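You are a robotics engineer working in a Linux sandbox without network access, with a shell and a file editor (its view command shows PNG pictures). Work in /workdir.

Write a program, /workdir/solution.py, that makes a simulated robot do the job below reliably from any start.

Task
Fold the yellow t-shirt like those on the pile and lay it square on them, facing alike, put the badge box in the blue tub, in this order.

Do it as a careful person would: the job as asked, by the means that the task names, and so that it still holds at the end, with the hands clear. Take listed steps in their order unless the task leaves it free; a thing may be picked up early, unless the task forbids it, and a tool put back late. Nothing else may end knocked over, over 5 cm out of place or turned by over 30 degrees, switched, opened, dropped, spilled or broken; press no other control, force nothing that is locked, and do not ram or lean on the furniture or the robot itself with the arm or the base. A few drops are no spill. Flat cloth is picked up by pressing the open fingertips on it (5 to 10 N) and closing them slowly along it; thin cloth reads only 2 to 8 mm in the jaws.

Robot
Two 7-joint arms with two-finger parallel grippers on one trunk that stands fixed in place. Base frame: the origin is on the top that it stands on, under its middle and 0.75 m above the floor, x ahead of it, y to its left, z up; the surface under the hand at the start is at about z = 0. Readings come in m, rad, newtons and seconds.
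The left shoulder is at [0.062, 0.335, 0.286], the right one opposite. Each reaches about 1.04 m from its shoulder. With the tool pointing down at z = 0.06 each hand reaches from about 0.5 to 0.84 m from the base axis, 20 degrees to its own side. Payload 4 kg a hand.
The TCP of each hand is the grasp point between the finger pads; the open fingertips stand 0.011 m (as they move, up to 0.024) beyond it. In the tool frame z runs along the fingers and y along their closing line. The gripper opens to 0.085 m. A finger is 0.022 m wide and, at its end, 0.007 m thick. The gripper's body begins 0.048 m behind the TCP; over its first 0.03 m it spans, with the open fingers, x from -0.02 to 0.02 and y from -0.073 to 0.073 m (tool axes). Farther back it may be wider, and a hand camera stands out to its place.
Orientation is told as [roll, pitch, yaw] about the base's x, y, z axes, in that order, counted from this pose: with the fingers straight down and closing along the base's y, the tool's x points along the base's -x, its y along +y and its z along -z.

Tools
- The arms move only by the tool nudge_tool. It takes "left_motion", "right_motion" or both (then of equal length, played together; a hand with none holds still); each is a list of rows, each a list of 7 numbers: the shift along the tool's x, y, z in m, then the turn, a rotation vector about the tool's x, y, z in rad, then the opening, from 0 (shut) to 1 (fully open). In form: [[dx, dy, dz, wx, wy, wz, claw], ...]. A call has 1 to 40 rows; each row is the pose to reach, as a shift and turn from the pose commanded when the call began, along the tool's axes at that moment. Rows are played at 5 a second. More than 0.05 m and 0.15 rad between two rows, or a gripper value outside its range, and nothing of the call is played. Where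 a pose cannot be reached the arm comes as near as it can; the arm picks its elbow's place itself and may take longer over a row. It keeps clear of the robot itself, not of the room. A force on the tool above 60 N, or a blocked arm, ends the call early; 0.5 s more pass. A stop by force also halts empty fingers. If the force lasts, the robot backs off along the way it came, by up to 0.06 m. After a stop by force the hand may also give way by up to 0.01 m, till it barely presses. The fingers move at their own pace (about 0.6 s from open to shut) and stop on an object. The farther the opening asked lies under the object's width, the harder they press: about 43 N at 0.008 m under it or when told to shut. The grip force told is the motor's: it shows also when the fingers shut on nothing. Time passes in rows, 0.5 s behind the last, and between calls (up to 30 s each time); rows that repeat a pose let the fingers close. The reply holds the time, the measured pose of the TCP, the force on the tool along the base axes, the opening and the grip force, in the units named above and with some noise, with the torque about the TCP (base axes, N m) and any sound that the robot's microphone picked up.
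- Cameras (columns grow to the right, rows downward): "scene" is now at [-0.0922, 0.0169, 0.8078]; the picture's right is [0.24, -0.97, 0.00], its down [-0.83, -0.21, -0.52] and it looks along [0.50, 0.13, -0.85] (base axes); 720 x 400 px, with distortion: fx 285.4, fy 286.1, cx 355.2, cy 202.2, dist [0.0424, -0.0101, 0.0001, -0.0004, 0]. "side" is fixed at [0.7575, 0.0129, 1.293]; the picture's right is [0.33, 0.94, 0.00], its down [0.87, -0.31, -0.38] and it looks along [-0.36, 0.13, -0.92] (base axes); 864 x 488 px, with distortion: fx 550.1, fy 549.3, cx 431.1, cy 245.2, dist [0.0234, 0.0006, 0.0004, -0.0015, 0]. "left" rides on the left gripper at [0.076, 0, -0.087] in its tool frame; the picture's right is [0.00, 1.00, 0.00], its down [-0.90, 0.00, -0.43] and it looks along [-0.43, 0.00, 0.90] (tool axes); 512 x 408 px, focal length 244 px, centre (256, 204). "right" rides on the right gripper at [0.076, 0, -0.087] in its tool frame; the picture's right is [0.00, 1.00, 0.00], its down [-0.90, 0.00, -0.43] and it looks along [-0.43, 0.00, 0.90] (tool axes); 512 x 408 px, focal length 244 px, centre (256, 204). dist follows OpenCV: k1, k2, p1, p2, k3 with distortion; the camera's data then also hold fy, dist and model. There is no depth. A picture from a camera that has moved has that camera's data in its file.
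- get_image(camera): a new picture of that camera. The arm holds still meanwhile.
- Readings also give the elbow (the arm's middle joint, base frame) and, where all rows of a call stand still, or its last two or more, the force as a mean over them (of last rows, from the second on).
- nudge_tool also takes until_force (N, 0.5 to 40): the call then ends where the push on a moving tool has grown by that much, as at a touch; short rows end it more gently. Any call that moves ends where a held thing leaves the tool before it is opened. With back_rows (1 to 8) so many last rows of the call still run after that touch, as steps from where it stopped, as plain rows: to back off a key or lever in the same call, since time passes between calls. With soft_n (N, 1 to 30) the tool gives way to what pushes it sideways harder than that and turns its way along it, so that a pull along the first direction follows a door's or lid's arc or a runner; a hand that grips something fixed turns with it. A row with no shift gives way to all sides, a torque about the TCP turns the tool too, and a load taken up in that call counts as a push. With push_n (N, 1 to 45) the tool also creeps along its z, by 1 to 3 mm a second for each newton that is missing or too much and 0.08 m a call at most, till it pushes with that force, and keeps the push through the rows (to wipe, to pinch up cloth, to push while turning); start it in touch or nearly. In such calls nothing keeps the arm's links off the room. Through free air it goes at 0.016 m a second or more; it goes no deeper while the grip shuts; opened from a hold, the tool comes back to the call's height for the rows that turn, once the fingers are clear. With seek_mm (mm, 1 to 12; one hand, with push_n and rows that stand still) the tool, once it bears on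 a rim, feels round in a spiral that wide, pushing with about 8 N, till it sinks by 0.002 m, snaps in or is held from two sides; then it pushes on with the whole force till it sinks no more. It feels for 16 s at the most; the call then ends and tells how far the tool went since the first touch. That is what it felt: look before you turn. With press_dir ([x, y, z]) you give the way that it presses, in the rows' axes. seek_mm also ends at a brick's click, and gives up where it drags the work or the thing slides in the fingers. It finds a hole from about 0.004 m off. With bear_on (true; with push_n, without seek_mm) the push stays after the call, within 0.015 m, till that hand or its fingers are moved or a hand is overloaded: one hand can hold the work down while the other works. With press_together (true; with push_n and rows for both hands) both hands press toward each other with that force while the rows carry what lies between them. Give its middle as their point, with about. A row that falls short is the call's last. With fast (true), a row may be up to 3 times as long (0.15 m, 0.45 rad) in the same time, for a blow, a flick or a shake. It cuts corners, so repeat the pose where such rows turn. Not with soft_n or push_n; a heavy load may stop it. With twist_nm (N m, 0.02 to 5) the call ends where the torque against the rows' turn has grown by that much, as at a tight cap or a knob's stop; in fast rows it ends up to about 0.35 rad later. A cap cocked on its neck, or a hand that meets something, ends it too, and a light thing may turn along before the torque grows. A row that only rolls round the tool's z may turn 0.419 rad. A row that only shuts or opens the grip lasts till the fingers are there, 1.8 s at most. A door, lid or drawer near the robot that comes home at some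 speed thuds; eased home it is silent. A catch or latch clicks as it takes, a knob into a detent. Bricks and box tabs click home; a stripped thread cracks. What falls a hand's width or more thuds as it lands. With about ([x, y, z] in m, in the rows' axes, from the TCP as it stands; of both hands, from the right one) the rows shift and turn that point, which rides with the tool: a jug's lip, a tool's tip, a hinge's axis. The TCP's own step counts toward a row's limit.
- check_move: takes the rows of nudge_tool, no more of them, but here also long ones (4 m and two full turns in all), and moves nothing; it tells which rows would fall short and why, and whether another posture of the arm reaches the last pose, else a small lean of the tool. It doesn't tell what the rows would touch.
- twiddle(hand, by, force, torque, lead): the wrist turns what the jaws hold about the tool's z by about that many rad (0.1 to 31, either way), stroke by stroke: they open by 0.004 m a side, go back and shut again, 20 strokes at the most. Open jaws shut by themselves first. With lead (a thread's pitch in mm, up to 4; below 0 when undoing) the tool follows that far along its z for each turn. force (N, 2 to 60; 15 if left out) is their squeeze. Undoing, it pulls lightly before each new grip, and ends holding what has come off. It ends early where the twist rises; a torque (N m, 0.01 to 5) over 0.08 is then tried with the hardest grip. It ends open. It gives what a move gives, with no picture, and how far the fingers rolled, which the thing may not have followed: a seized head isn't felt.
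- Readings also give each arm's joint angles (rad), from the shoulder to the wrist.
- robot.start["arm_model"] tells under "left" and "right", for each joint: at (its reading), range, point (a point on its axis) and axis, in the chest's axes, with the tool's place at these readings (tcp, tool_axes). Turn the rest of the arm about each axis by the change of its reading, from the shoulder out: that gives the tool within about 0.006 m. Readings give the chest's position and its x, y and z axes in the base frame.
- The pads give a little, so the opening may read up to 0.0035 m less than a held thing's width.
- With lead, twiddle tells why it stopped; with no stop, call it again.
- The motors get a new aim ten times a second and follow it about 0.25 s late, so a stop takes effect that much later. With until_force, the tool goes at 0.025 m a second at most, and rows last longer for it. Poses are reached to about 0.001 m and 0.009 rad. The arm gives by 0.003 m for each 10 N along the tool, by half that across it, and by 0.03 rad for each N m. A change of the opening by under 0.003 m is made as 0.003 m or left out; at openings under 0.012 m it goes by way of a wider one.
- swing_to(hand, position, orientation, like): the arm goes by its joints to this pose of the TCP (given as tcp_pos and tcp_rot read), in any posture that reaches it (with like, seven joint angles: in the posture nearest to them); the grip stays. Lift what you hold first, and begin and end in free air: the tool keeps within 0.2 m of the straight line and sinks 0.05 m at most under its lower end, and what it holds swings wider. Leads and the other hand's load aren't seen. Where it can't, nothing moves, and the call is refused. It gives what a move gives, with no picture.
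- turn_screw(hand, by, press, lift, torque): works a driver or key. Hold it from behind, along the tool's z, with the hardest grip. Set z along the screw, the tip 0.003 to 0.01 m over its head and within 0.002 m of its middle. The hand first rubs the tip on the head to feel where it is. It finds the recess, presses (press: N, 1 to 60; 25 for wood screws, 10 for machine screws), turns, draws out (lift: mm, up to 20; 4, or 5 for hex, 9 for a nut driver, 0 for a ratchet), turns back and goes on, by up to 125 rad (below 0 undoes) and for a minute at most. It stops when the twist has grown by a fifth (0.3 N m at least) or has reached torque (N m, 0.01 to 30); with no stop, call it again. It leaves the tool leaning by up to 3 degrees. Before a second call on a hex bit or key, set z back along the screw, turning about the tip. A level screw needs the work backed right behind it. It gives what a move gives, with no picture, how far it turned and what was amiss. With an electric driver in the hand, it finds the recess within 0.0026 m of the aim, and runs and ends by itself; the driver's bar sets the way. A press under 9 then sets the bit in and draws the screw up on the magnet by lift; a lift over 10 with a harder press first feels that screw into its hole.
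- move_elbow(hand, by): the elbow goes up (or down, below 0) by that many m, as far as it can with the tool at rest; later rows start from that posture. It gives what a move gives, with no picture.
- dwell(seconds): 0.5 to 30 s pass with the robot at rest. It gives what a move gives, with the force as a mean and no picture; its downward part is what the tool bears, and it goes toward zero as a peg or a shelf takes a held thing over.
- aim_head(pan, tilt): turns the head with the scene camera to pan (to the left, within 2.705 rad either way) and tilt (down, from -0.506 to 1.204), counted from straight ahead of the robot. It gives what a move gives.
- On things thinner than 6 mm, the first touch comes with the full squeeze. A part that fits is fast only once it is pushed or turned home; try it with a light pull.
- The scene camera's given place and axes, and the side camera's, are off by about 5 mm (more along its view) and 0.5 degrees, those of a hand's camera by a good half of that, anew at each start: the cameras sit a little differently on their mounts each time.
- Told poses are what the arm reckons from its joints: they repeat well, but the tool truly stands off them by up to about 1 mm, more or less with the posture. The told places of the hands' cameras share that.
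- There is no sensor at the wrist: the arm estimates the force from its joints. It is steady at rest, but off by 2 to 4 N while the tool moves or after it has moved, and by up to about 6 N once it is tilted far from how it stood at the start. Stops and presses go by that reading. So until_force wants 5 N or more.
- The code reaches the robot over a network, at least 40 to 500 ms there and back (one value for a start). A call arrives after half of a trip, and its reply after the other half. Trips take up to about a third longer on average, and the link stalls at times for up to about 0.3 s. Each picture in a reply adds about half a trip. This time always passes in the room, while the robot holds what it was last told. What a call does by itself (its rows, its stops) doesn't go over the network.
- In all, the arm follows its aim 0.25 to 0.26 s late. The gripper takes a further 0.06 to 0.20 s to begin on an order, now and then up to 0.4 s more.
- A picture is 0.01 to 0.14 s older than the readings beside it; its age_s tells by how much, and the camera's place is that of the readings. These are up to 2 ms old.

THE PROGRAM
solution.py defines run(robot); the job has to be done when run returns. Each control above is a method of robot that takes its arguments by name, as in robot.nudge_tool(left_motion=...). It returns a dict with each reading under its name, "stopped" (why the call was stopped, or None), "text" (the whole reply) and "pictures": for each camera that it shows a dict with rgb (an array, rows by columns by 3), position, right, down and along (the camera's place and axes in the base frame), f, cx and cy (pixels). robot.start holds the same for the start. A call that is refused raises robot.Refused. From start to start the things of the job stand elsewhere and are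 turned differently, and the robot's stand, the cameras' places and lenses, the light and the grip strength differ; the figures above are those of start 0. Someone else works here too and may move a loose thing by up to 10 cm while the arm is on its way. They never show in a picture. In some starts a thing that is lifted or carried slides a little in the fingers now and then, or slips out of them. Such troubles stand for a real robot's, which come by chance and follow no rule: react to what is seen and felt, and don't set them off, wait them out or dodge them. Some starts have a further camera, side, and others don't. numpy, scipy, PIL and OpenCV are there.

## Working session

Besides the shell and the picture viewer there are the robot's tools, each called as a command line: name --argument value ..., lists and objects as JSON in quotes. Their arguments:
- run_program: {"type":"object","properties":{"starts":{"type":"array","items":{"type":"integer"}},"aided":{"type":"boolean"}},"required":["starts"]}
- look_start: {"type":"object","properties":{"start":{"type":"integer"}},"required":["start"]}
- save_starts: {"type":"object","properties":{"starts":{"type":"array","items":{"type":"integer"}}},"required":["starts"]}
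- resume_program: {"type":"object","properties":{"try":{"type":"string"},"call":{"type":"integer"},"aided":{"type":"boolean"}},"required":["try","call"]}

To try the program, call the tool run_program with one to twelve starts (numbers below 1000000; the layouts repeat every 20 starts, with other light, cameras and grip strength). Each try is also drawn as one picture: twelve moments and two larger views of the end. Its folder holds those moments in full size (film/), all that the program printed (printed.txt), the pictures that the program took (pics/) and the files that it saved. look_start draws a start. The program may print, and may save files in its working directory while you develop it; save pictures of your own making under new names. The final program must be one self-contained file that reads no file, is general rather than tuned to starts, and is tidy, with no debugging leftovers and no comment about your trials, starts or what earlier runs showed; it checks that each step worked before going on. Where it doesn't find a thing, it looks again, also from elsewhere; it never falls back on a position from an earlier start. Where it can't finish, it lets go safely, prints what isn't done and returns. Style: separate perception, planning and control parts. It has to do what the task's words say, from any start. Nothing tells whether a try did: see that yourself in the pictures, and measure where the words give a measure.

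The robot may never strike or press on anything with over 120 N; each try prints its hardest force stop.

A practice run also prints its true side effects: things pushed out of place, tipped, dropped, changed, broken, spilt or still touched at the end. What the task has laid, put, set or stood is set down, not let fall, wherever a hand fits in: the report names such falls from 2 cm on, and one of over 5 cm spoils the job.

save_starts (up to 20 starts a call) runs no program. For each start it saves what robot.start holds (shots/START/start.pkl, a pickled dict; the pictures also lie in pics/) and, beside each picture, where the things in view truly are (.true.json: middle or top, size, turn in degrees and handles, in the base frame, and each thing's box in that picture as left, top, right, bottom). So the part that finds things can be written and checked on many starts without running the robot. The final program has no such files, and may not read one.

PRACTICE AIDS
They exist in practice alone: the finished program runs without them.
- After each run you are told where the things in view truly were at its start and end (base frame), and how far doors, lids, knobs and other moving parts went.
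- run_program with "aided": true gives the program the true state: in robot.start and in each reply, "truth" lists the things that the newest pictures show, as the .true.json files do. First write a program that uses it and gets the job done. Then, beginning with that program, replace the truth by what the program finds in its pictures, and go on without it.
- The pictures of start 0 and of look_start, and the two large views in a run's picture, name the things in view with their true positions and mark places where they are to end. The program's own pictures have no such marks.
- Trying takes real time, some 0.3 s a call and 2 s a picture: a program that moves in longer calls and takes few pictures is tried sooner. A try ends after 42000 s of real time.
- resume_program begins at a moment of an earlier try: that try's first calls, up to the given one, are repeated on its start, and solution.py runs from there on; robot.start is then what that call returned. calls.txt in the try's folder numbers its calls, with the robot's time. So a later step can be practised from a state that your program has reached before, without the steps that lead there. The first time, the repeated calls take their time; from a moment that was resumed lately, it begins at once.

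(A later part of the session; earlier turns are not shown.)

```bash
cd /workdir; head -50 runs/003_start0/printed.txt | cut -c1-220; grep -c . runs/003_start0/calls.txt; tail -3 runs/003_start0/calls.txt; ls -la --time-style=full-iso runs/003_start0/pics | awk '{print $7,$9}' | grep png | head -40
```

```text
/workdir/runs/003_start0 3.13.15 (main, Aug  5 2026, 12:25:43) [GCC 15.3.0] ['Refused', '__class__', '__copy__', '__deepcopy__', '__delattr__', '__dict__', '__dir__', '__doc__', '__eq__', '__firstlineno__', '__format__',
{'name': 'yellow t-shirt', 'centre': [0.398, -0.129, 0.05], 'corners': [[0.311, -0.043, 0.073], [0.297, -0.224, 0.019], [0.493, -0.209, 0.009], [0.515, -0.082, 0.013]], 'top_z': 0.145, 'own_corners': [[0.357, -0.226, 0.0
move 5 real 8.3 t 2.4 None [] {'left': ([0.3005, 0.5998, 0.4002], [-0.3, -1.4, -0.7], 0.0852), 'right': ([0.3979, -0.1288, 0.2499], [0.2, -1.0, 1.8], 0.0852)}
t: 2.4
left_tcp_pos: [0.3005, 0.5998, 0.4002]
left_tcp_rot: [0.0, -0.002, 0.0]
left_force: [-0.3, -1.4, -0.7]
left_wrist_torque: [0.23, 0.03, -0.29]
left_width: 0.0852
left_grip_force: 0.1
left_joint angles: [0.07, 0.159, 1.11, 1.466, -0.143, 1.604, -2.112]
left_elbow: [0.1329, 0.3341, 0.6999]
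right_tcp_pos: [0.3979, -0.1288, 0.2499]
right_tcp_rot: [0.0, 0.0, 0.0]
right_force: [0.2, -1.0, 1.8]
right_wrist_torque: [0.24, 0.24, -0.04]
right_width: 0.0852
right_grip_force: 0.1
right_joint angles: [0.525, 0.26, -0.01, 1.747, 0.003, 1.134, 2.606]
right_elbow: [0.157, -0.2799, 0.6922]
left joints allow a turn about the tool's z of: [5.236, -1.745]
right joints allow a turn about the tool's z of: [6.283, -0.524]
chest position: [-0.0, -0.0001, 0.2858]
chest axes: [[1.0, 0.0, 0.0], [0.0, 1.0, 0.0], [0.0, 0.0, 1.0]]
head pan, tilt: [0.244, 1.026]
move 7 real 34.6 t 4.6 None [] {'right': ([0.3981, -0.1291, 0.0605], [-0.1, -0.4, 3.9], 0.0852)}
move 1 real 183.4 t 8.2 None [] {'right': ([0.3987, -0.1294, 0.0618], [1.8, -0.4, 6.8], 0.018)}
move 10 real 146.1 t 11.2 None [] {'right': ([0.3992, -0.0001, 0.4507], [-1.3, -0.9, -2.2], 0.0173)}
13.190847635269165 [{'name': 'yellow t-shirt', 'centre': [0.4, -0.001, 0.365], 'corners': [[0.322, 0.068, 0.406], [0.334, -0.057, 0.343], [0.508, -0.052, 0.311], [0.54, 0.022, 0.345]], 'top_z': 0.488, 'own_corners': [[0.
19.359321355819702 [{'name': 'yellow t-shirt', 'centre': [0.4, 0.0, 0.364], 'corners': [[0.322, 0.067, 0.406], [0.334, -0.057, 0.342], [0.509, -0.053, 0.311], [0.541, 0.022, 0.345]], 'top_z': 0.488, 'own_corners': [[0.35
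move 11 real 187.1 t 15.8 None [] {'right': ([0.5004, 0.1504, 0.7992], [-0.4, 2.0, -0.7], 0.0163)}
t: 17.4
left_tcp_pos: [0.3005, 0.5998, 0.4001]
left_tcp_rot: [0.0, -0.002, 0.0]
left_force: [-0.4, -1.4, -0.9]
left_wrist_torque: [0.23, 0.02, -0.28]
left_width: 0.0852
left_grip_force: 0.1
left_joint angles: [0.07, 0.159, 1.11, 1.466, -0.143, 1.604, -2.112]
left_elbow: [0.133, 0.334, 0.7001]
right_tcp_pos: [0.5002, 0.1501, 0.799]
right_tcp_rot: [-0.021, -1.398, 0.719]
right_force: [-0.1, 0.2, -1.3]
right_wrist_torque: [0.14, -0.18, -0.28]
right_width: 0.0163
right_grip_force: 36.5
right_joint angles: [0.866, 0.187, -0.108, 0.878, 0.419, 0.726, 2.796]
right_elbow: [0.1141, -0.275, 0.6989]
chest position: [-0.0, -0.0001, 0.2858]
chest axes: [[1.0, 0.0, 0.0], [0.0, 1.0, 0.0], [0.0, 0.0, 1.0]]
10
8 17.4 s aim_head
9 17.6 s get_image
10 18.0 s get_image
00:00:00.000000000 000_left.png
00:00:00.000000000 000_right.png
00:00:00.000000000 000_scene.png
00:00:00.000000000 000_side.png
00:00:00.000000000 006_scene.png
00:00:00.000000000 007_side.png
00:00:00.000000000 011_scene.png
00:00:00.000000000 012_side.png
```

```bash
cd /workdir; sed -n 76,150p runs/006_start5/log.txt | cut -c1-200; sed -n 150,260p runs/006_start5/log.txt | grep -v get_image | cut -c1-200
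```

```text
   [33] get_image  {'camera': 'right'} t=53.6 dt=0.0 real=2 21:28 
< [33] t=53.6 find_basket B([ 0.39  -0.138] 0 [0.31 0.24 0.06])
   [34] nudge_tool 8 {'fast': True} t=56.5 dt=2.9 real=11 21:28 
        r [0.389 0.018 0.107] F[-0.4 -0.4  0.4] w=0.0851 g=0.1 q[ 0.6  0.6 -0.3  1.7  0.2  0.8  0.6]
   [35] nudge_tool 16 {'until_force': 8} t=60.3 dt=3.8 real=18 21:29 
        r [0.39  0.018 0.026] F[-2.6 -0.9 -0.8] w=0.0851 g=0.0 q[ 0.7  0.8 -0.2  1.7  0.3  0.7  0.5]
   [36] nudge_tool 18 {'fast': True} t=64.5 dt=4.2 real=246 21:33 
        r [ 0.391 -0.23   0.209] F[-1.  -1.   0.1] w=0.0851 g=0.1 q[-0.1  0.2 -0.5  2.   0.1  1.   1.1]
> [36] find_basket
   [37] nudge_tool 6 {'fast': True} t=66.3 dt=1.8 real=70 21:34 
        r [ 0.421 -0.376  0.444] F[-0.6  0.2  0.8] w=0.0851 g=0.0 q[-0.2  0.1 -0.1  1.3  0.   1.7  0.1]
   [38] get_image  {'camera': 'right'} t=66.3 dt=0.0 real=3 21:34 
< [38] t=66.3 find_basket B([ 0.393 -0.363] 0 [0.31 0.24 0.06])
< [38] t=66.3 slide_basket None
> [38] next_step
   [39] nudge_tool 8 {'fast': True} t=69.4 dt=3.1 real=15 21:34 
        l [0.43  0.339 0.444] F[-1.3 -1.4 -1.6] w=0.0847 g=0.1 q[ 0.2  0.1  0.2  1.3 -0.   1.7 -1.5]
        r [ 0.431 -0.119  0.445] F[-0.9  0.4  0.3] w=0.0851 g=0.1 q[ 1.   0.3  0.8  1.1 -0.2  1.8 -1.9]
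   [40] get_image  {'camera': 'left'} t=69.4 dt=0.0 real=2 21:34 
   [41] get_image  {'camera': 'right'} t=69.4 dt=0.0 real=2 21:34 
   [42] get_image  {'camera': 'scene'} t=69.4 dt=0.0 real=3 21:34 
< [42] t=69.4 assess (heap,None)
> [42] pick_up
   [43] nudge_tool 8 {'fast': True} t=74.5 dt=5.1 real=26 21:35 
        l [0.506 0.302 0.35 ] F[ 0.6 -0.5 -1.4] w=0.0847 g=0.1 q[-0.3  0.7  0.5  2.  -1.5  2.  -0.4]
        r [ 0.419 -0.44   0.354] F[-3.1  0.7 -1.3] w=0.0851 g=0.0 q[-0.6  0.2 -0.3  1.5  0.1  1.5 -0.1]
   [44] get_image  {'camera': 'right'} t=74.5 dt=0.0 real=2 21:35 
   [45] nudge_tool 7  t=79.3 dt=4.8 real=464 21:42 
        r [ 0.382 -0.36   0.11 ] F[-0.1 -1.5  0. ] w=0.0084 g=23.1 q[-0.4  0.4 -0.3  2.2  0.2  0.6 -0.2]
< [45] t=79.3 pick_up right
> [45] take_corners
   [46] nudge_tool 20 {'fast': True} t=83.9 dt=4.6 real=482 21:50 
        r [ 0.586 -0.097  0.855] F[-2.1 -1.3 -1.8] w=0.0077 g=21.4 q[-0.2  0.2 -0.5  0.6 -0.5  1.1  0.5]
> [46] take_tip
> [46] find_tip
   [47] get_image  {'camera': 'scene'} t=83.9 dt=0.0 real=21 21:51 
   [48] get_image  {'camera': 'left'} t=83.9 dt=0.0 real=33 21:51 
< [48] t=83.9 hanging_tip [ 0.6   -0.13   0.294]
   [49] get_image  {'camera': 'scene'} t=83.9 dt=0.0 real=37 21:52 
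   [50] nudge_tool 3 {'fast': True} t=86.5 dt=2.6 real=296 21:57 
        l [0.519 0.096 0.291] F[ 1.3  0.4 -1.6] w=0.0847 g=0.0 q[ 0.1  0.7  0.3  2.3 -1.9  1.7 -0.2]
   [51] get_image  {'camera': 'scene'} t=86.5 dt=0.0 real=19 21:57 
   [52] get_image  {'camera': 'left'} t=86.5 dt=0.0 real=32 21:58 
< [52] t=86.5 hanging_tip [ 0.605 -0.131  0.291]
< [52] t=86.5 find_tip [ 0.603 -0.131  0.292]
   [53] nudge_tool 6 {'fast': True} t=89.5 dt=3.0 real=459 22:05 
        l [ 0.602 -0.126  0.293] F[ 0.4 -0.5 -2.5] w=0.0024 g=22.6 q[ 0.5  0.8  0.1  1.9 -2.4  1.3 -0.4]
< [53] t=89.5 take_tip None
   [54] get_image  {'camera': 'scene'} t=89.5 dt=0.0 real=23 22:06 
> [54] hand_over
   [55] nudge_tool 20 {'fast': True} t=94.5 dt=5.0 real=691 22:17 
        l [0.584 0.097 0.967] F[ 1.  -1.  -3.3] w=0.0024 g=22.9 q[ 0.4  0.2  0.7  0.6 -1.3  1.   0.7]
        r [ 0.591 -0.048  0.449] F[-2.4 -1.6 -1.4] w=0.0059 g=18.5 q[-0.5  0.5 -0.7  1.9 -1.8  0.9 -0.6]
   [56] nudge_tool 8 {'fast': True} t=98.2 dt=3.7 real=345 22:23 
        r [ 0.519 -0.096  0.261] F[-4.5 -2.6  0.8] w=0.0851 g=0.1 q[-0.4  0.8 -0.3  2.2 -1.8  1.3 -0. ]
< [56] t=98.2 hand_over None
> [56] take_tip
> [56] find_tip
   [57] get_image  {'camera': 'scene'} t=98.2 dt=0.0 real=14 22:23 
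   [58] get_image  {'camera': 'right'} t=98.2 dt=0.0 real=21 22:24 
< [58] t=98.2 hanging_tip [0.581 0.039 0.219]
   [59] get_image  {'camera': 'scene'} t=98.2 dt=0.0 real=19 22:24 
   [60] nudge_tool 1 {'fast': True} t=100.3 dt=2.1 real=124 22:26 
        r [ 0.519 -0.097  0.204] F[-5.8  0.3 -0.2] w=0.0851 g=0.0 q[-0.3  1.  -0.3  2.2 -1.8  1.4  0.1]
   [61] get_image  {'camera': 'scene'} t=100.3 dt=0.0 real=9 22:26 
   [62] get_image  {'camera': 'right'} t=100.3 dt=0.0 real=15 22:26 
< [62] t=100.3 hanging_tip [0.601 0.02  0.192]
   [63] get_image  {'camera': 'scene'} t=100.3 dt=0.0 real=14 22:27 
   [64] get_image  {'camera': 'right'} t=100.3 dt=0.0 real=13 22:27 
< [64] t=100.3 hanging_tip [0.607 0.022 0.194]
< [64] t=100.3 find_tip [0.604 0.021 0.193]
   [65] nudge_tool 5  t=103.7 dt=3.4 real=180 22:30 
        r [0.603 0.018 0.194] F[-5.  -2.4 -0.6] w=0.0 g=18.4 q[-0.1  1.1 -0.4  1.9 -2.1  1.2  0. ]
   [66] nudge_tool 3 {'fast': True} t=104.9 dt=1.2 real=85 22:31 
        r [ 0.523 -0.155  0.194] F[-3.5 -2.3 -0.2] w=0.0847 g=0.0 q[-0.5  1.  -0.2  2.2 -1.7  1.4  0. ]
        r [ 0.523 -0.155  0.194] F[-3.5 -2.3 -0.2] w=0.0847 g=0.0 q[-0.5  1.  -0.2  2.2 -1.7  1.4  0. ]
> [66] find_tip
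< [68] t=104.9 hanging_tip [0.623 0.027 0.199]
< [70] t=104.9 hanging_tip [0.621 0.026 0.198]
< [70] t=104.9 find_tip [0.622 0.026 0.199]
   [71] nudge_tool 6 {'fast': True} t=108.1 dt=3.2 real=175 22:35 
        r [0.627 0.036 0.199] F[-4.8 -2.7 -0.7] w=0.0 g=18.9 q[-0.1  1.1 -0.4  1.8 -2.1  1.2 -0. ]
   [72] nudge_tool 3 {'fast': True} t=109.5 dt=1.4 real=165 22:38 
        r [ 0.541 -0.15   0.199] F[-4.4 -1.5  0.3] w=0.0851 g=0.1 q[-0.4  1.  -0.2  2.1 -1.7  1.4 -0. ]
> [72] find_tip
< [74] t=109.5 hanging_tip [0.627 0.028 0.199]
< [76] t=109.5 hanging_tip [0.626 0.026 0.199]
< [76] t=109.5 find_tip [0.626 0.027 0.199]
   [77] nudge_tool 6  t=113.4 dt=3.9 real=383 22:46 
        r [0.629 0.032 0.199] F[-3.4 -1.5  0.4] w=0.0 g=18.7 q[-0.1  1.1 -0.4  1.8 -2.1  1.2 -0.1]
   [78] nudge_tool 3 {'fast': True} t=114.6 dt=1.2 real=133 22:48 
        r [ 0.545 -0.149  0.2  ] F[-5.9 -1.8  0. ] w=0.0851 g=0.0 q[-0.4  1.  -0.2  2.1 -1.7  1.4 -0. ]
< [78] t=114.6 take_tip TROUBLE the end of the hanging shirt cannot be gripped
< [78] t=114.6 take_corners TROUBLE the end of the hanging shirt cannot be gripped
< [78] t=114.6 next_step TROUBLE the end of the hanging shirt cannot be gripped
PRINT Trying again: the end of the hanging shirt cannot be gripped.
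PUT DOWN
   [81] nudge_tool 12 {'fast': True} t=119.7 dt=5.1 real=484 22:57 
        r [ 0.421 -0.449  0.374] F[-0.6 -0.3  0.9] w=0.0851 g=0.0 q[-0.6  0.2 -0.4  1.5  0.1  1.5 -0.1]
   [82] nudge_tool 15 {'fast': True} t=124.2 dt=4.5 real=391 23:03 
        l [ 0.452 -0.021  0.075] F[ 0.1 -0.9  0.2] w=0.0024 g=22.6 q[ 0.9  0.8  0.4  1.5 -0.3  0.9  0.3]
   [83] nudge_tool 5  t=127.0 dt=2.8 real=348 23:09 
        l [ 0.451 -0.021  0.185] F[-1.5  0.1 -0.2] w=0.0403 g=0.0 q[ 1.   0.6  0.4  1.4 -0.3  1.1  0.2]
        r [ 0.421 -0.451  0.375] F[-0.4  0.7 -1. ] w=0.0395 g=0.0 q[-0.6  0.2 -0.4  1.5  0.1  1.5 -0.1]
> [83] next_step
   [84] nudge_tool 9 {'fast': True} t=129.8 dt=2.8 real=133 23:11 
        l [0.43  0.34  0.444] F[-1.2 -0.5 -0.8] w=0.0847 g=0.0 q[ 0.8  0.2  1.2  1.3 -0.2  1.8 -1.3]
        r [ 0.431 -0.119  0.445] F[-0.9  0.1  1.1] w=0.0851 g=0.0 q[ 0.8  0.3  0.5  1.1 -0.1  1.8 -2. ]
< [87] t=129.8 assess (heap,None)
> [87] pick_up
   [88] nudge_tool 9 {'fast': True} t=133.6 dt=3.8 real=20 23:12 
        l [0.506 0.303 0.35 ] F[ 0.   0.  -2.1] w=0.0847 g=0.1 q[ 1.6 -1.4  1.6  2.  -0.3  0.6 -1.5]
        r [0.409 0.032 0.355] F[-2.1 -1.  -0.1] w=0.0851 g=0.0 q[ 0.5  0.5 -0.5  1.1  0.2  1.6 -0.2]
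> [89] pinch
   [90] nudge_tool 6 {'fast': True} t=136.3 dt=2.7 real=493 23:20 
        r [0.398 0.033 0.04 ] F[-8.3  3.1 25.5] w=0.0655 g=10.8 q[ 0.5  0.8 -0.4  1.7  0.4  0.7 -0.4]
< [90] t=136.3 pinch TROUBLE an arm did not get to its place
< [90] t=136.3 pick_up TROUBLE an arm did not get to its place
< [90] t=136.3 next_step TROUBLE an arm did not get to its place
PRINT Trying again: an arm did not get to its place.
PUT DOWN
   [93] nudge_tool 5  t=143.1 dt=6.8 real=1113 23:40 STOP stopped in row 5 (right hand): the held thing left the tool; the commanded pose is now the measured one
        l [0.506 0.303 0.35 ] F[ 0.1  0.  -2.1] w=0.0403 g=0.0 q[ 1.6 -1.4  1.6  2.  -0.3  0.6 -1.5]
        r [0.402 0.027 0.135] F[-1.8 -0.8 -0.3] w=0.0409 g=0.1 q[ 0.5  0.7 -0.5  1.6  0.4  1.  -0.3]
PRINT Giving up: an arm did not get to its place. Not done: fold the shirt onto the pile, put the moved things back, put the badge box in the tub, take the hands away.
END 143.1 Thu Dec 31 23:40:26 2026
```

```bash
cd /workdir; grep -h END runs/006_start*/log.txt; for l in 0 1 2 3 4 6 7 8 10 11; do echo -n "$l: "; grep -E "real=" runs/006_start$l/log.txt | tail -14 | awk '{for(i=1;i<=NF;i++){if($i~/^dt=/){split($i,a,"=");dt=a[2]} if($i~/^real=/){split($i,b,"=");re=b[2]; tm=$(i+1)}} if(dt>2 && re/dt>25) printf "%s@%s:%.1f(%d) ", $1,tm,dt,re/dt}'; echo; done; for l in 0 1 2 3; do grep -E "real=" runs/005_start$l/log.txt | awk '{for(i=1;i<=NF;i++){if($i~/^dt=/){split($i,a,"=");dt=a[2]} if($i~/^real=/){split($i,b,"=");re=b[2]}} if(dt>2) printf "%s:%.1f(%.1f) ", $1,dt,re/dt}'; echo; done
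```

```text
END 159.7 Fri Jan  1 00:23:41 2027
END 176.0 Fri Jan  1 00:20:05 2027
END 178.8 Fri Jan  1 00:15:34 2027
END 172.4 Fri Jan  1 00:18:56 2027
END 170.6 Fri Jan  1 00:19:23 2027
END 183.7 Thu Dec 31 23:51:49 2026
END 165.8 Fri Jan  1 00:19:44 2027
END 143.1 Thu Dec 31 23:40:26 2026
END 168.8 Fri Jan  1 00:17:03 2027
END 180.0 Fri Jan  1 00:16:11 2027
END 175.4 Fri Jan  1 00:19:32 2027
END 128.0 Thu Dec 31 23:32:25 2026
0: [63]@23:41:8.0(112) [65]@23:57:6.9(124) [67]@00:00:2.3(64) [68]@00:05:4.4(73) [69]@00:07:2.2(69) [76]@00:23:7.8(103) 
1: [83]@23:57:2.3(69) [84]@00:03:4.4(77) [85]@00:06:2.7(67) [94]@00:13:3.1(97) [95]@00:20:4.7(88) 
2: [75]@23:21:5.5(124) [77]@23:27:4.6(76) [79]@23:32:2.8(86) [80]@23:37:3.0(91) [82]@23:45:2.9(162) [83]@00:02:8.2(121) [85]@00:10:6.4(72) [87]@00:13:2.4(62) [88]@00:19:4.4(79) 
3: 
4: [81]@23:39:5.7(98) [84]@23:54:4.2(139) [85]@23:57:2.6(80) [92]@00:12:7.8(99) [93]@00:19:5.2(82) 
6: [82]@23:55:4.3(141) [83]@23:58:2.9(77) [92]@00:10:7.4(77) [93]@00:15:4.5(71) 
7: [78]@23:55:4.5(146) [79]@23:59:3.0(63) [88]@00:07:4.0(103) [89]@00:15:4.9(88) 
8: [85]@00:00:6.4(107) [87]@00:02:2.2(60) [88]@00:08:4.5(76) [89]@00:12:2.5(84) [98]@00:19:3.4(95) 
10: [78]@23:30:3.1(75) [79]@23:50:7.8(151) [81]@00:02:7.0(96) [83]@00:05:2.4(56) [84]@00:11:4.5(79) [85]@00:14:2.4(75) 
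11: [98]@23:58:2.1(29) [99]@00:04:3.6(100) [100]@00:12:5.5(80) [107]@00:18:3.9(64) 
[1]:7.5(3.2) [2]:8.5(3.1) [5]:4.2(2.9) [8]:2.5(7.2) [9]:2.1(4.8) [10]:2.4(5.4) [12]:4.4(3.6) [16]:2.4(3.3) 
[1]:7.3(3.3) [2]:8.2(2.9) [5]:2.5(2.8) [6]:2.2(5.0) [7]:2.7(8.1) 
[1]:7.5(3.3) [2]:8.6(3.1) [3]:2.3(3.5) 
[1]:7.5(3.2) [2]:8.9(3.0) [5]:3.3(2.7) [7]:3.1(3.2) [9]:2.9(6.9) [13]:2.3(4.3) [14]:2.7(4.1) 
```

```bash
cd /workdir; python dev/pick.py 006@5,9 4 420 'take_tip#2+3:scene:230,0,500,330' 'take_tip#2+2:right' 'take_tip#2+4:right' 'take_tip#2+6:right'
```

```text
(no output)
```

View /workdir/sim/v.png

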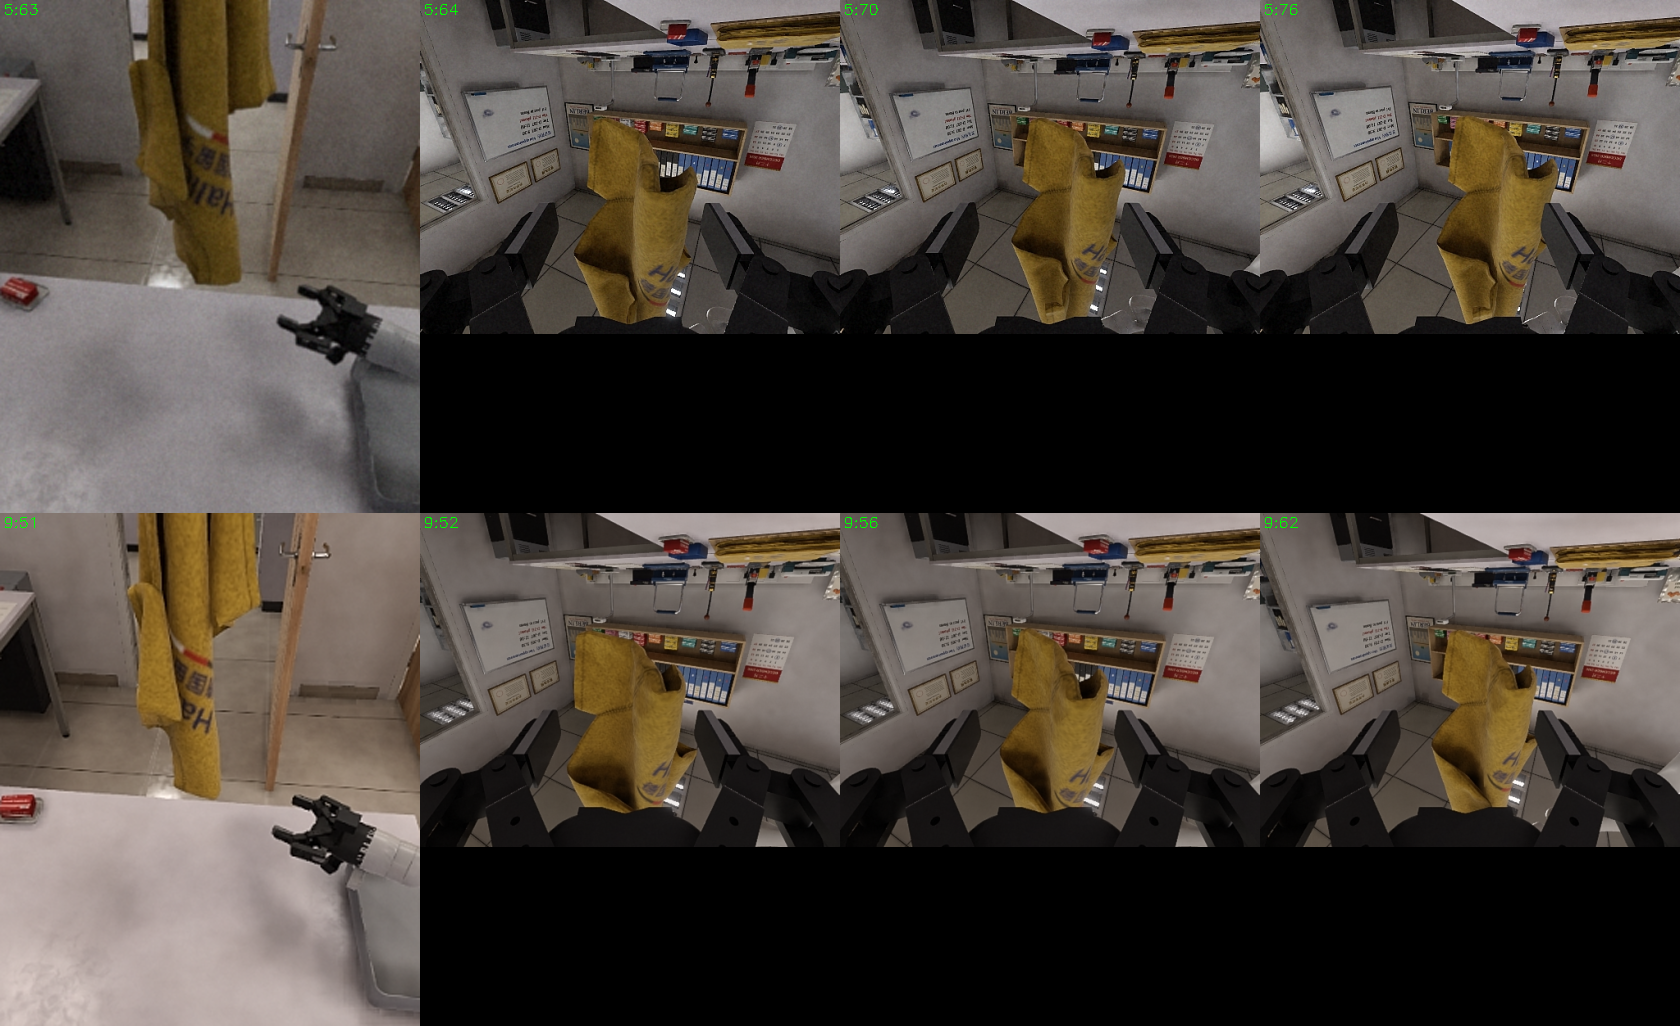

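```bash
cd /workdir; for l in 0 1 2 3 4 6 7 8 10 11; do echo "== $l"; grep -A3 -E "push_n" runs/006_start$l/log.txt | grep -E "^ +[lr] |push_n" | cut -c1-130; done; echo; for l in 0 1 2 3 4 5 6 7 8 9 10 11; do echo -n "$l: "; grep -c "< .*find_tip" runs/006_start$l/log.txt; done
```

```text
== 0
   [63] nudge_tool 6 {'push_n': 8.0} t=128.7 dt=8.0 real=897 23:41 
        r [0.582 0.149 0.026] F[-1.8 -1.7  8. ] w=0.0043 g=6.4 q[ 0.7  1.3 -0.1  0.6  0.1  1.3 -1. ]
   [76] nudge_tool 6 {'push_n': 8.0} t=159.7 dt=7.8 real=804 00:23 
        l [0.602 0.094 0.026] F[-0.2 -1.3  7.9] w=0.0048 g=12.7 q[ 0.5  1.   0.2  1.3 -0.2  0.9 -0.4]
        r [0.202 0.076 0.028] F[ 1.3 -1.5  7.7] w=0.0043 g=43.0 q[ 1.1  0.7 -0.2  1.9  0.2  0.5 -1.4]
== 1
   [79] nudge_tool 6 {'push_n': 8.0} t=141.3 dt=7.9 real=869 23:34 
        r [0.553 0.129 0.026] F[-1.2 -0.5  7.8] w=0.0044 g=9.5 q[ 0.8  1.1  0.2  0.8 -0.2  1.2 -1. ]
   [94] nudge_tool 6 {'push_n': 8.0} t=171.3 dt=3.1 real=303 00:13 
        r [ 0.378 -0.022  0.027] F[-0.3  0.3  7.8] w=0.0052 g=28.7 q[ 0.4  0.8 -0.5  1.9  0.6  0.7 -0.6]
== 2
   [83] nudge_tool 6 {'push_n': 8.0} t=157.4 dt=8.2 real=994 00:02 
        r [0.562 0.1   0.026] F[-0.5 -0.5  7.6] w=0.0053 g=5.4 q[ 0.7  1.1 -0.   0.9  0.   1.1 -1. ]
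== 3
== 4
   [79] nudge_tool 6 {'push_n': 8.0} t=132.7 dt=7.6 real=803 23:30 
        r [0.56  0.077 0.026] F[-0.1 -2.6  8.6] w=0.0048 g=5.6 q[ 0.7  1.1 -0.   1.   0.   1.  -1. ]
   [92] nudge_tool 6 {'push_n': 8.0} t=160.6 dt=7.8 real=778 00:12 
        l [0.402 0.338 0.029] F[-1.2  0.5  7.4] w=0.0067 g=12.1 q[ 2.7 -0.7  2.6  2.2  0.8  0.5 -2.4]
        r [ 0.628 -0.062  0.026] F[-1.3  1.   7.4] w=0.0041 g=8.5 q[ 0.4  1.  -0.   1.1  0.   1.  -0.7]
== 6
   [77] nudge_tool 6 {'push_n': 8.0} t=131.4 dt=7.6 real=867 23:28 
        r [0.569 0.105 0.026] F[-4.2  1.3  7.9] w=0.0045 g=8.1 q[ 0.8  1.1  0.2  0.9 -0.2  1.2 -0.9]
   [92] nudge_tool 6 {'push_n': 8.0} t=162.8 dt=7.4 real=575 00:10 
        r [0.402 0.017 0.026] F[-2.5  1.   9.1] w=0.0039 g=5.9 q[ 0.5  0.8 -0.4  1.7  0.5  0.7 -0.4]
== 7
   [73] nudge_tool 6 {'push_n': 8.0} t=144.3 dt=3.8 real=391 23:27 
        r [0.536 0.109 0.026] F[0.5 1.4 7.4] w=0.0041 g=25.0 q[ 0.8  1.1  0.2  1.  -0.2  1.1 -0.9]
   [88] nudge_tool 6 {'push_n': 8.0} t=175.1 dt=4.0 real=415 00:07 
        r [ 0.359 -0.015  0.029] F[-2.7  3.8  8.7] w=0.0065 g=14.1 q[ 0.5  0.8 -0.5  1.9  0.6  0.6 -0.6]
== 8
   [83] nudge_tool 6 {'push_n': 8.0} t=146.2 dt=7.6 real=1057 23:47 
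        r [0.561 0.084 0.026] F[1.2 0.8 7.6] w=0.0044 g=6.3 q[ 0.7  1.1 -0.   1.   0.   1.1 -1. ]
   [98] nudge_tool 6 {'push_n': 8.0} t=175.4 dt=3.4 real=323 00:19 
        r [ 0.361 -0.002  0.028] F[-2.7  1.   7.8] w=0.0044 g=26.0 q[ 0.5  0.8 -0.5  1.8  0.6  0.7 -0.6]
== 10
   [79] nudge_tool 6 {'push_n': 8.0} t=154.3 dt=7.8 real=1180 23:50 
        r [0.553 0.111 0.027] F[-0.6 -0.5  7.8] w=0.0056 g=5.5 q[ 0.8  1.1  0.2  0.9 -0.2  1.1 -0.9]
== 11
   [84] nudge_tool 6 {'push_n': 8.0} t=136.3 dt=7.5 real=1080 23:27 
        r [0.511 0.125 0.027] F[-1.9  0.3  7.5] w=0.0048 g=8.8 q[ 0.8  1.1  0.   1.  -0.   1.  -1.1]
   [99] nudge_tool 6 {'push_n': 8.0} t=161.5 dt=3.6 real=361 00:04 
        r [ 0.318 -0.082  0.03 ] F[-1.9  1.8  7.7] w=0.0044 g=34.5 q[ 0.3  0.7 -0.7  2.1  0.9  0.6 -0.9]

0: 2
1: 2
2: 2
3: 2
4: 2
5: 4
6: 2
7: 2
8: 2
9: 4
10: 2
11: 3
```

```bash
cd /workdir; ls sim; wc -l sim/*.py; cat sim/devtest.py; sed -n 1,400p sim/robot.py 2>/dev/null | head -300
```

```text
a.txt
b.txt
ck.sh
cloth.py
devtest.py
go.py
heaps
jit.py
kin.py
lab.py
lab2.py
mont.py
o
old_a_head.py
old_c_control.py
render.py
t0.py
tops.py
two.sh
v.png
v1.png
v2.png
world.py
x0.py
x1.py
x2.py
x2b.py
x3.py
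x4.py
x5.py
x6.py
y1.py
y2.py
y3.py
  182 sim/cloth.py
   13 sim/devtest.py
   78 sim/go.py
  155 sim/jit.py
   43 sim/kin.py
   62 sim/lab.py
   42 sim/lab2.py
   13 sim/mont.py
   85 sim/old_a_head.py
  124 sim/old_c_control.py
   79 sim/render.py
   13 sim/t0.py
   12 sim/tops.py
  271 sim/world.py
    3 sim/x0.py
   16 sim/x1.py
   25 sim/x2.py
   25 sim/x2b.py
   16 sim/x3.py
   17 sim/x4.py
   24 sim/x5.py
   19 sim/x6.py
   11 sim/y1.py
   13 sim/y2.py
   12 sim/y3.py
 1353 total
"""run /workdir/solution.py (dev build) in the stand-in"""
import os,sys,shutil,runpy
os.environ['OMP_NUM_THREADS']=os.environ['OPENBLAS_NUM_THREADS']='1'
from world import *
cv2.setNumThreads(1)
n=int(sys.argv[1]); out=f'/workdir/sim/o/000_start{n}'; shutil.rmtree(out,ignore_errors=True); os.makedirs(out); os.chdir(out)
R=Robot(n,out=out,**{'lb':.016,'comp':.03,**eval('dict('+','.join(sys.argv[2:])+')')})
g={'__name__':'sol'}; exec(compile(open('/workdir/solution.py').read(),'solution.py','exec'),g)
_ft=g['Folder'].take_tip
def _take_tip(self,holder):
    R.rehang(holder); R.idle(.4); return _ft(self,holder)
g['Folder'].take_tip=_take_tip
g['run'](R); print({k:(np.round(T.c-T.c0,3).tolist()) for k,T in R.th.items()},'sim',round(R.t),'awake',round(R.awake))
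```

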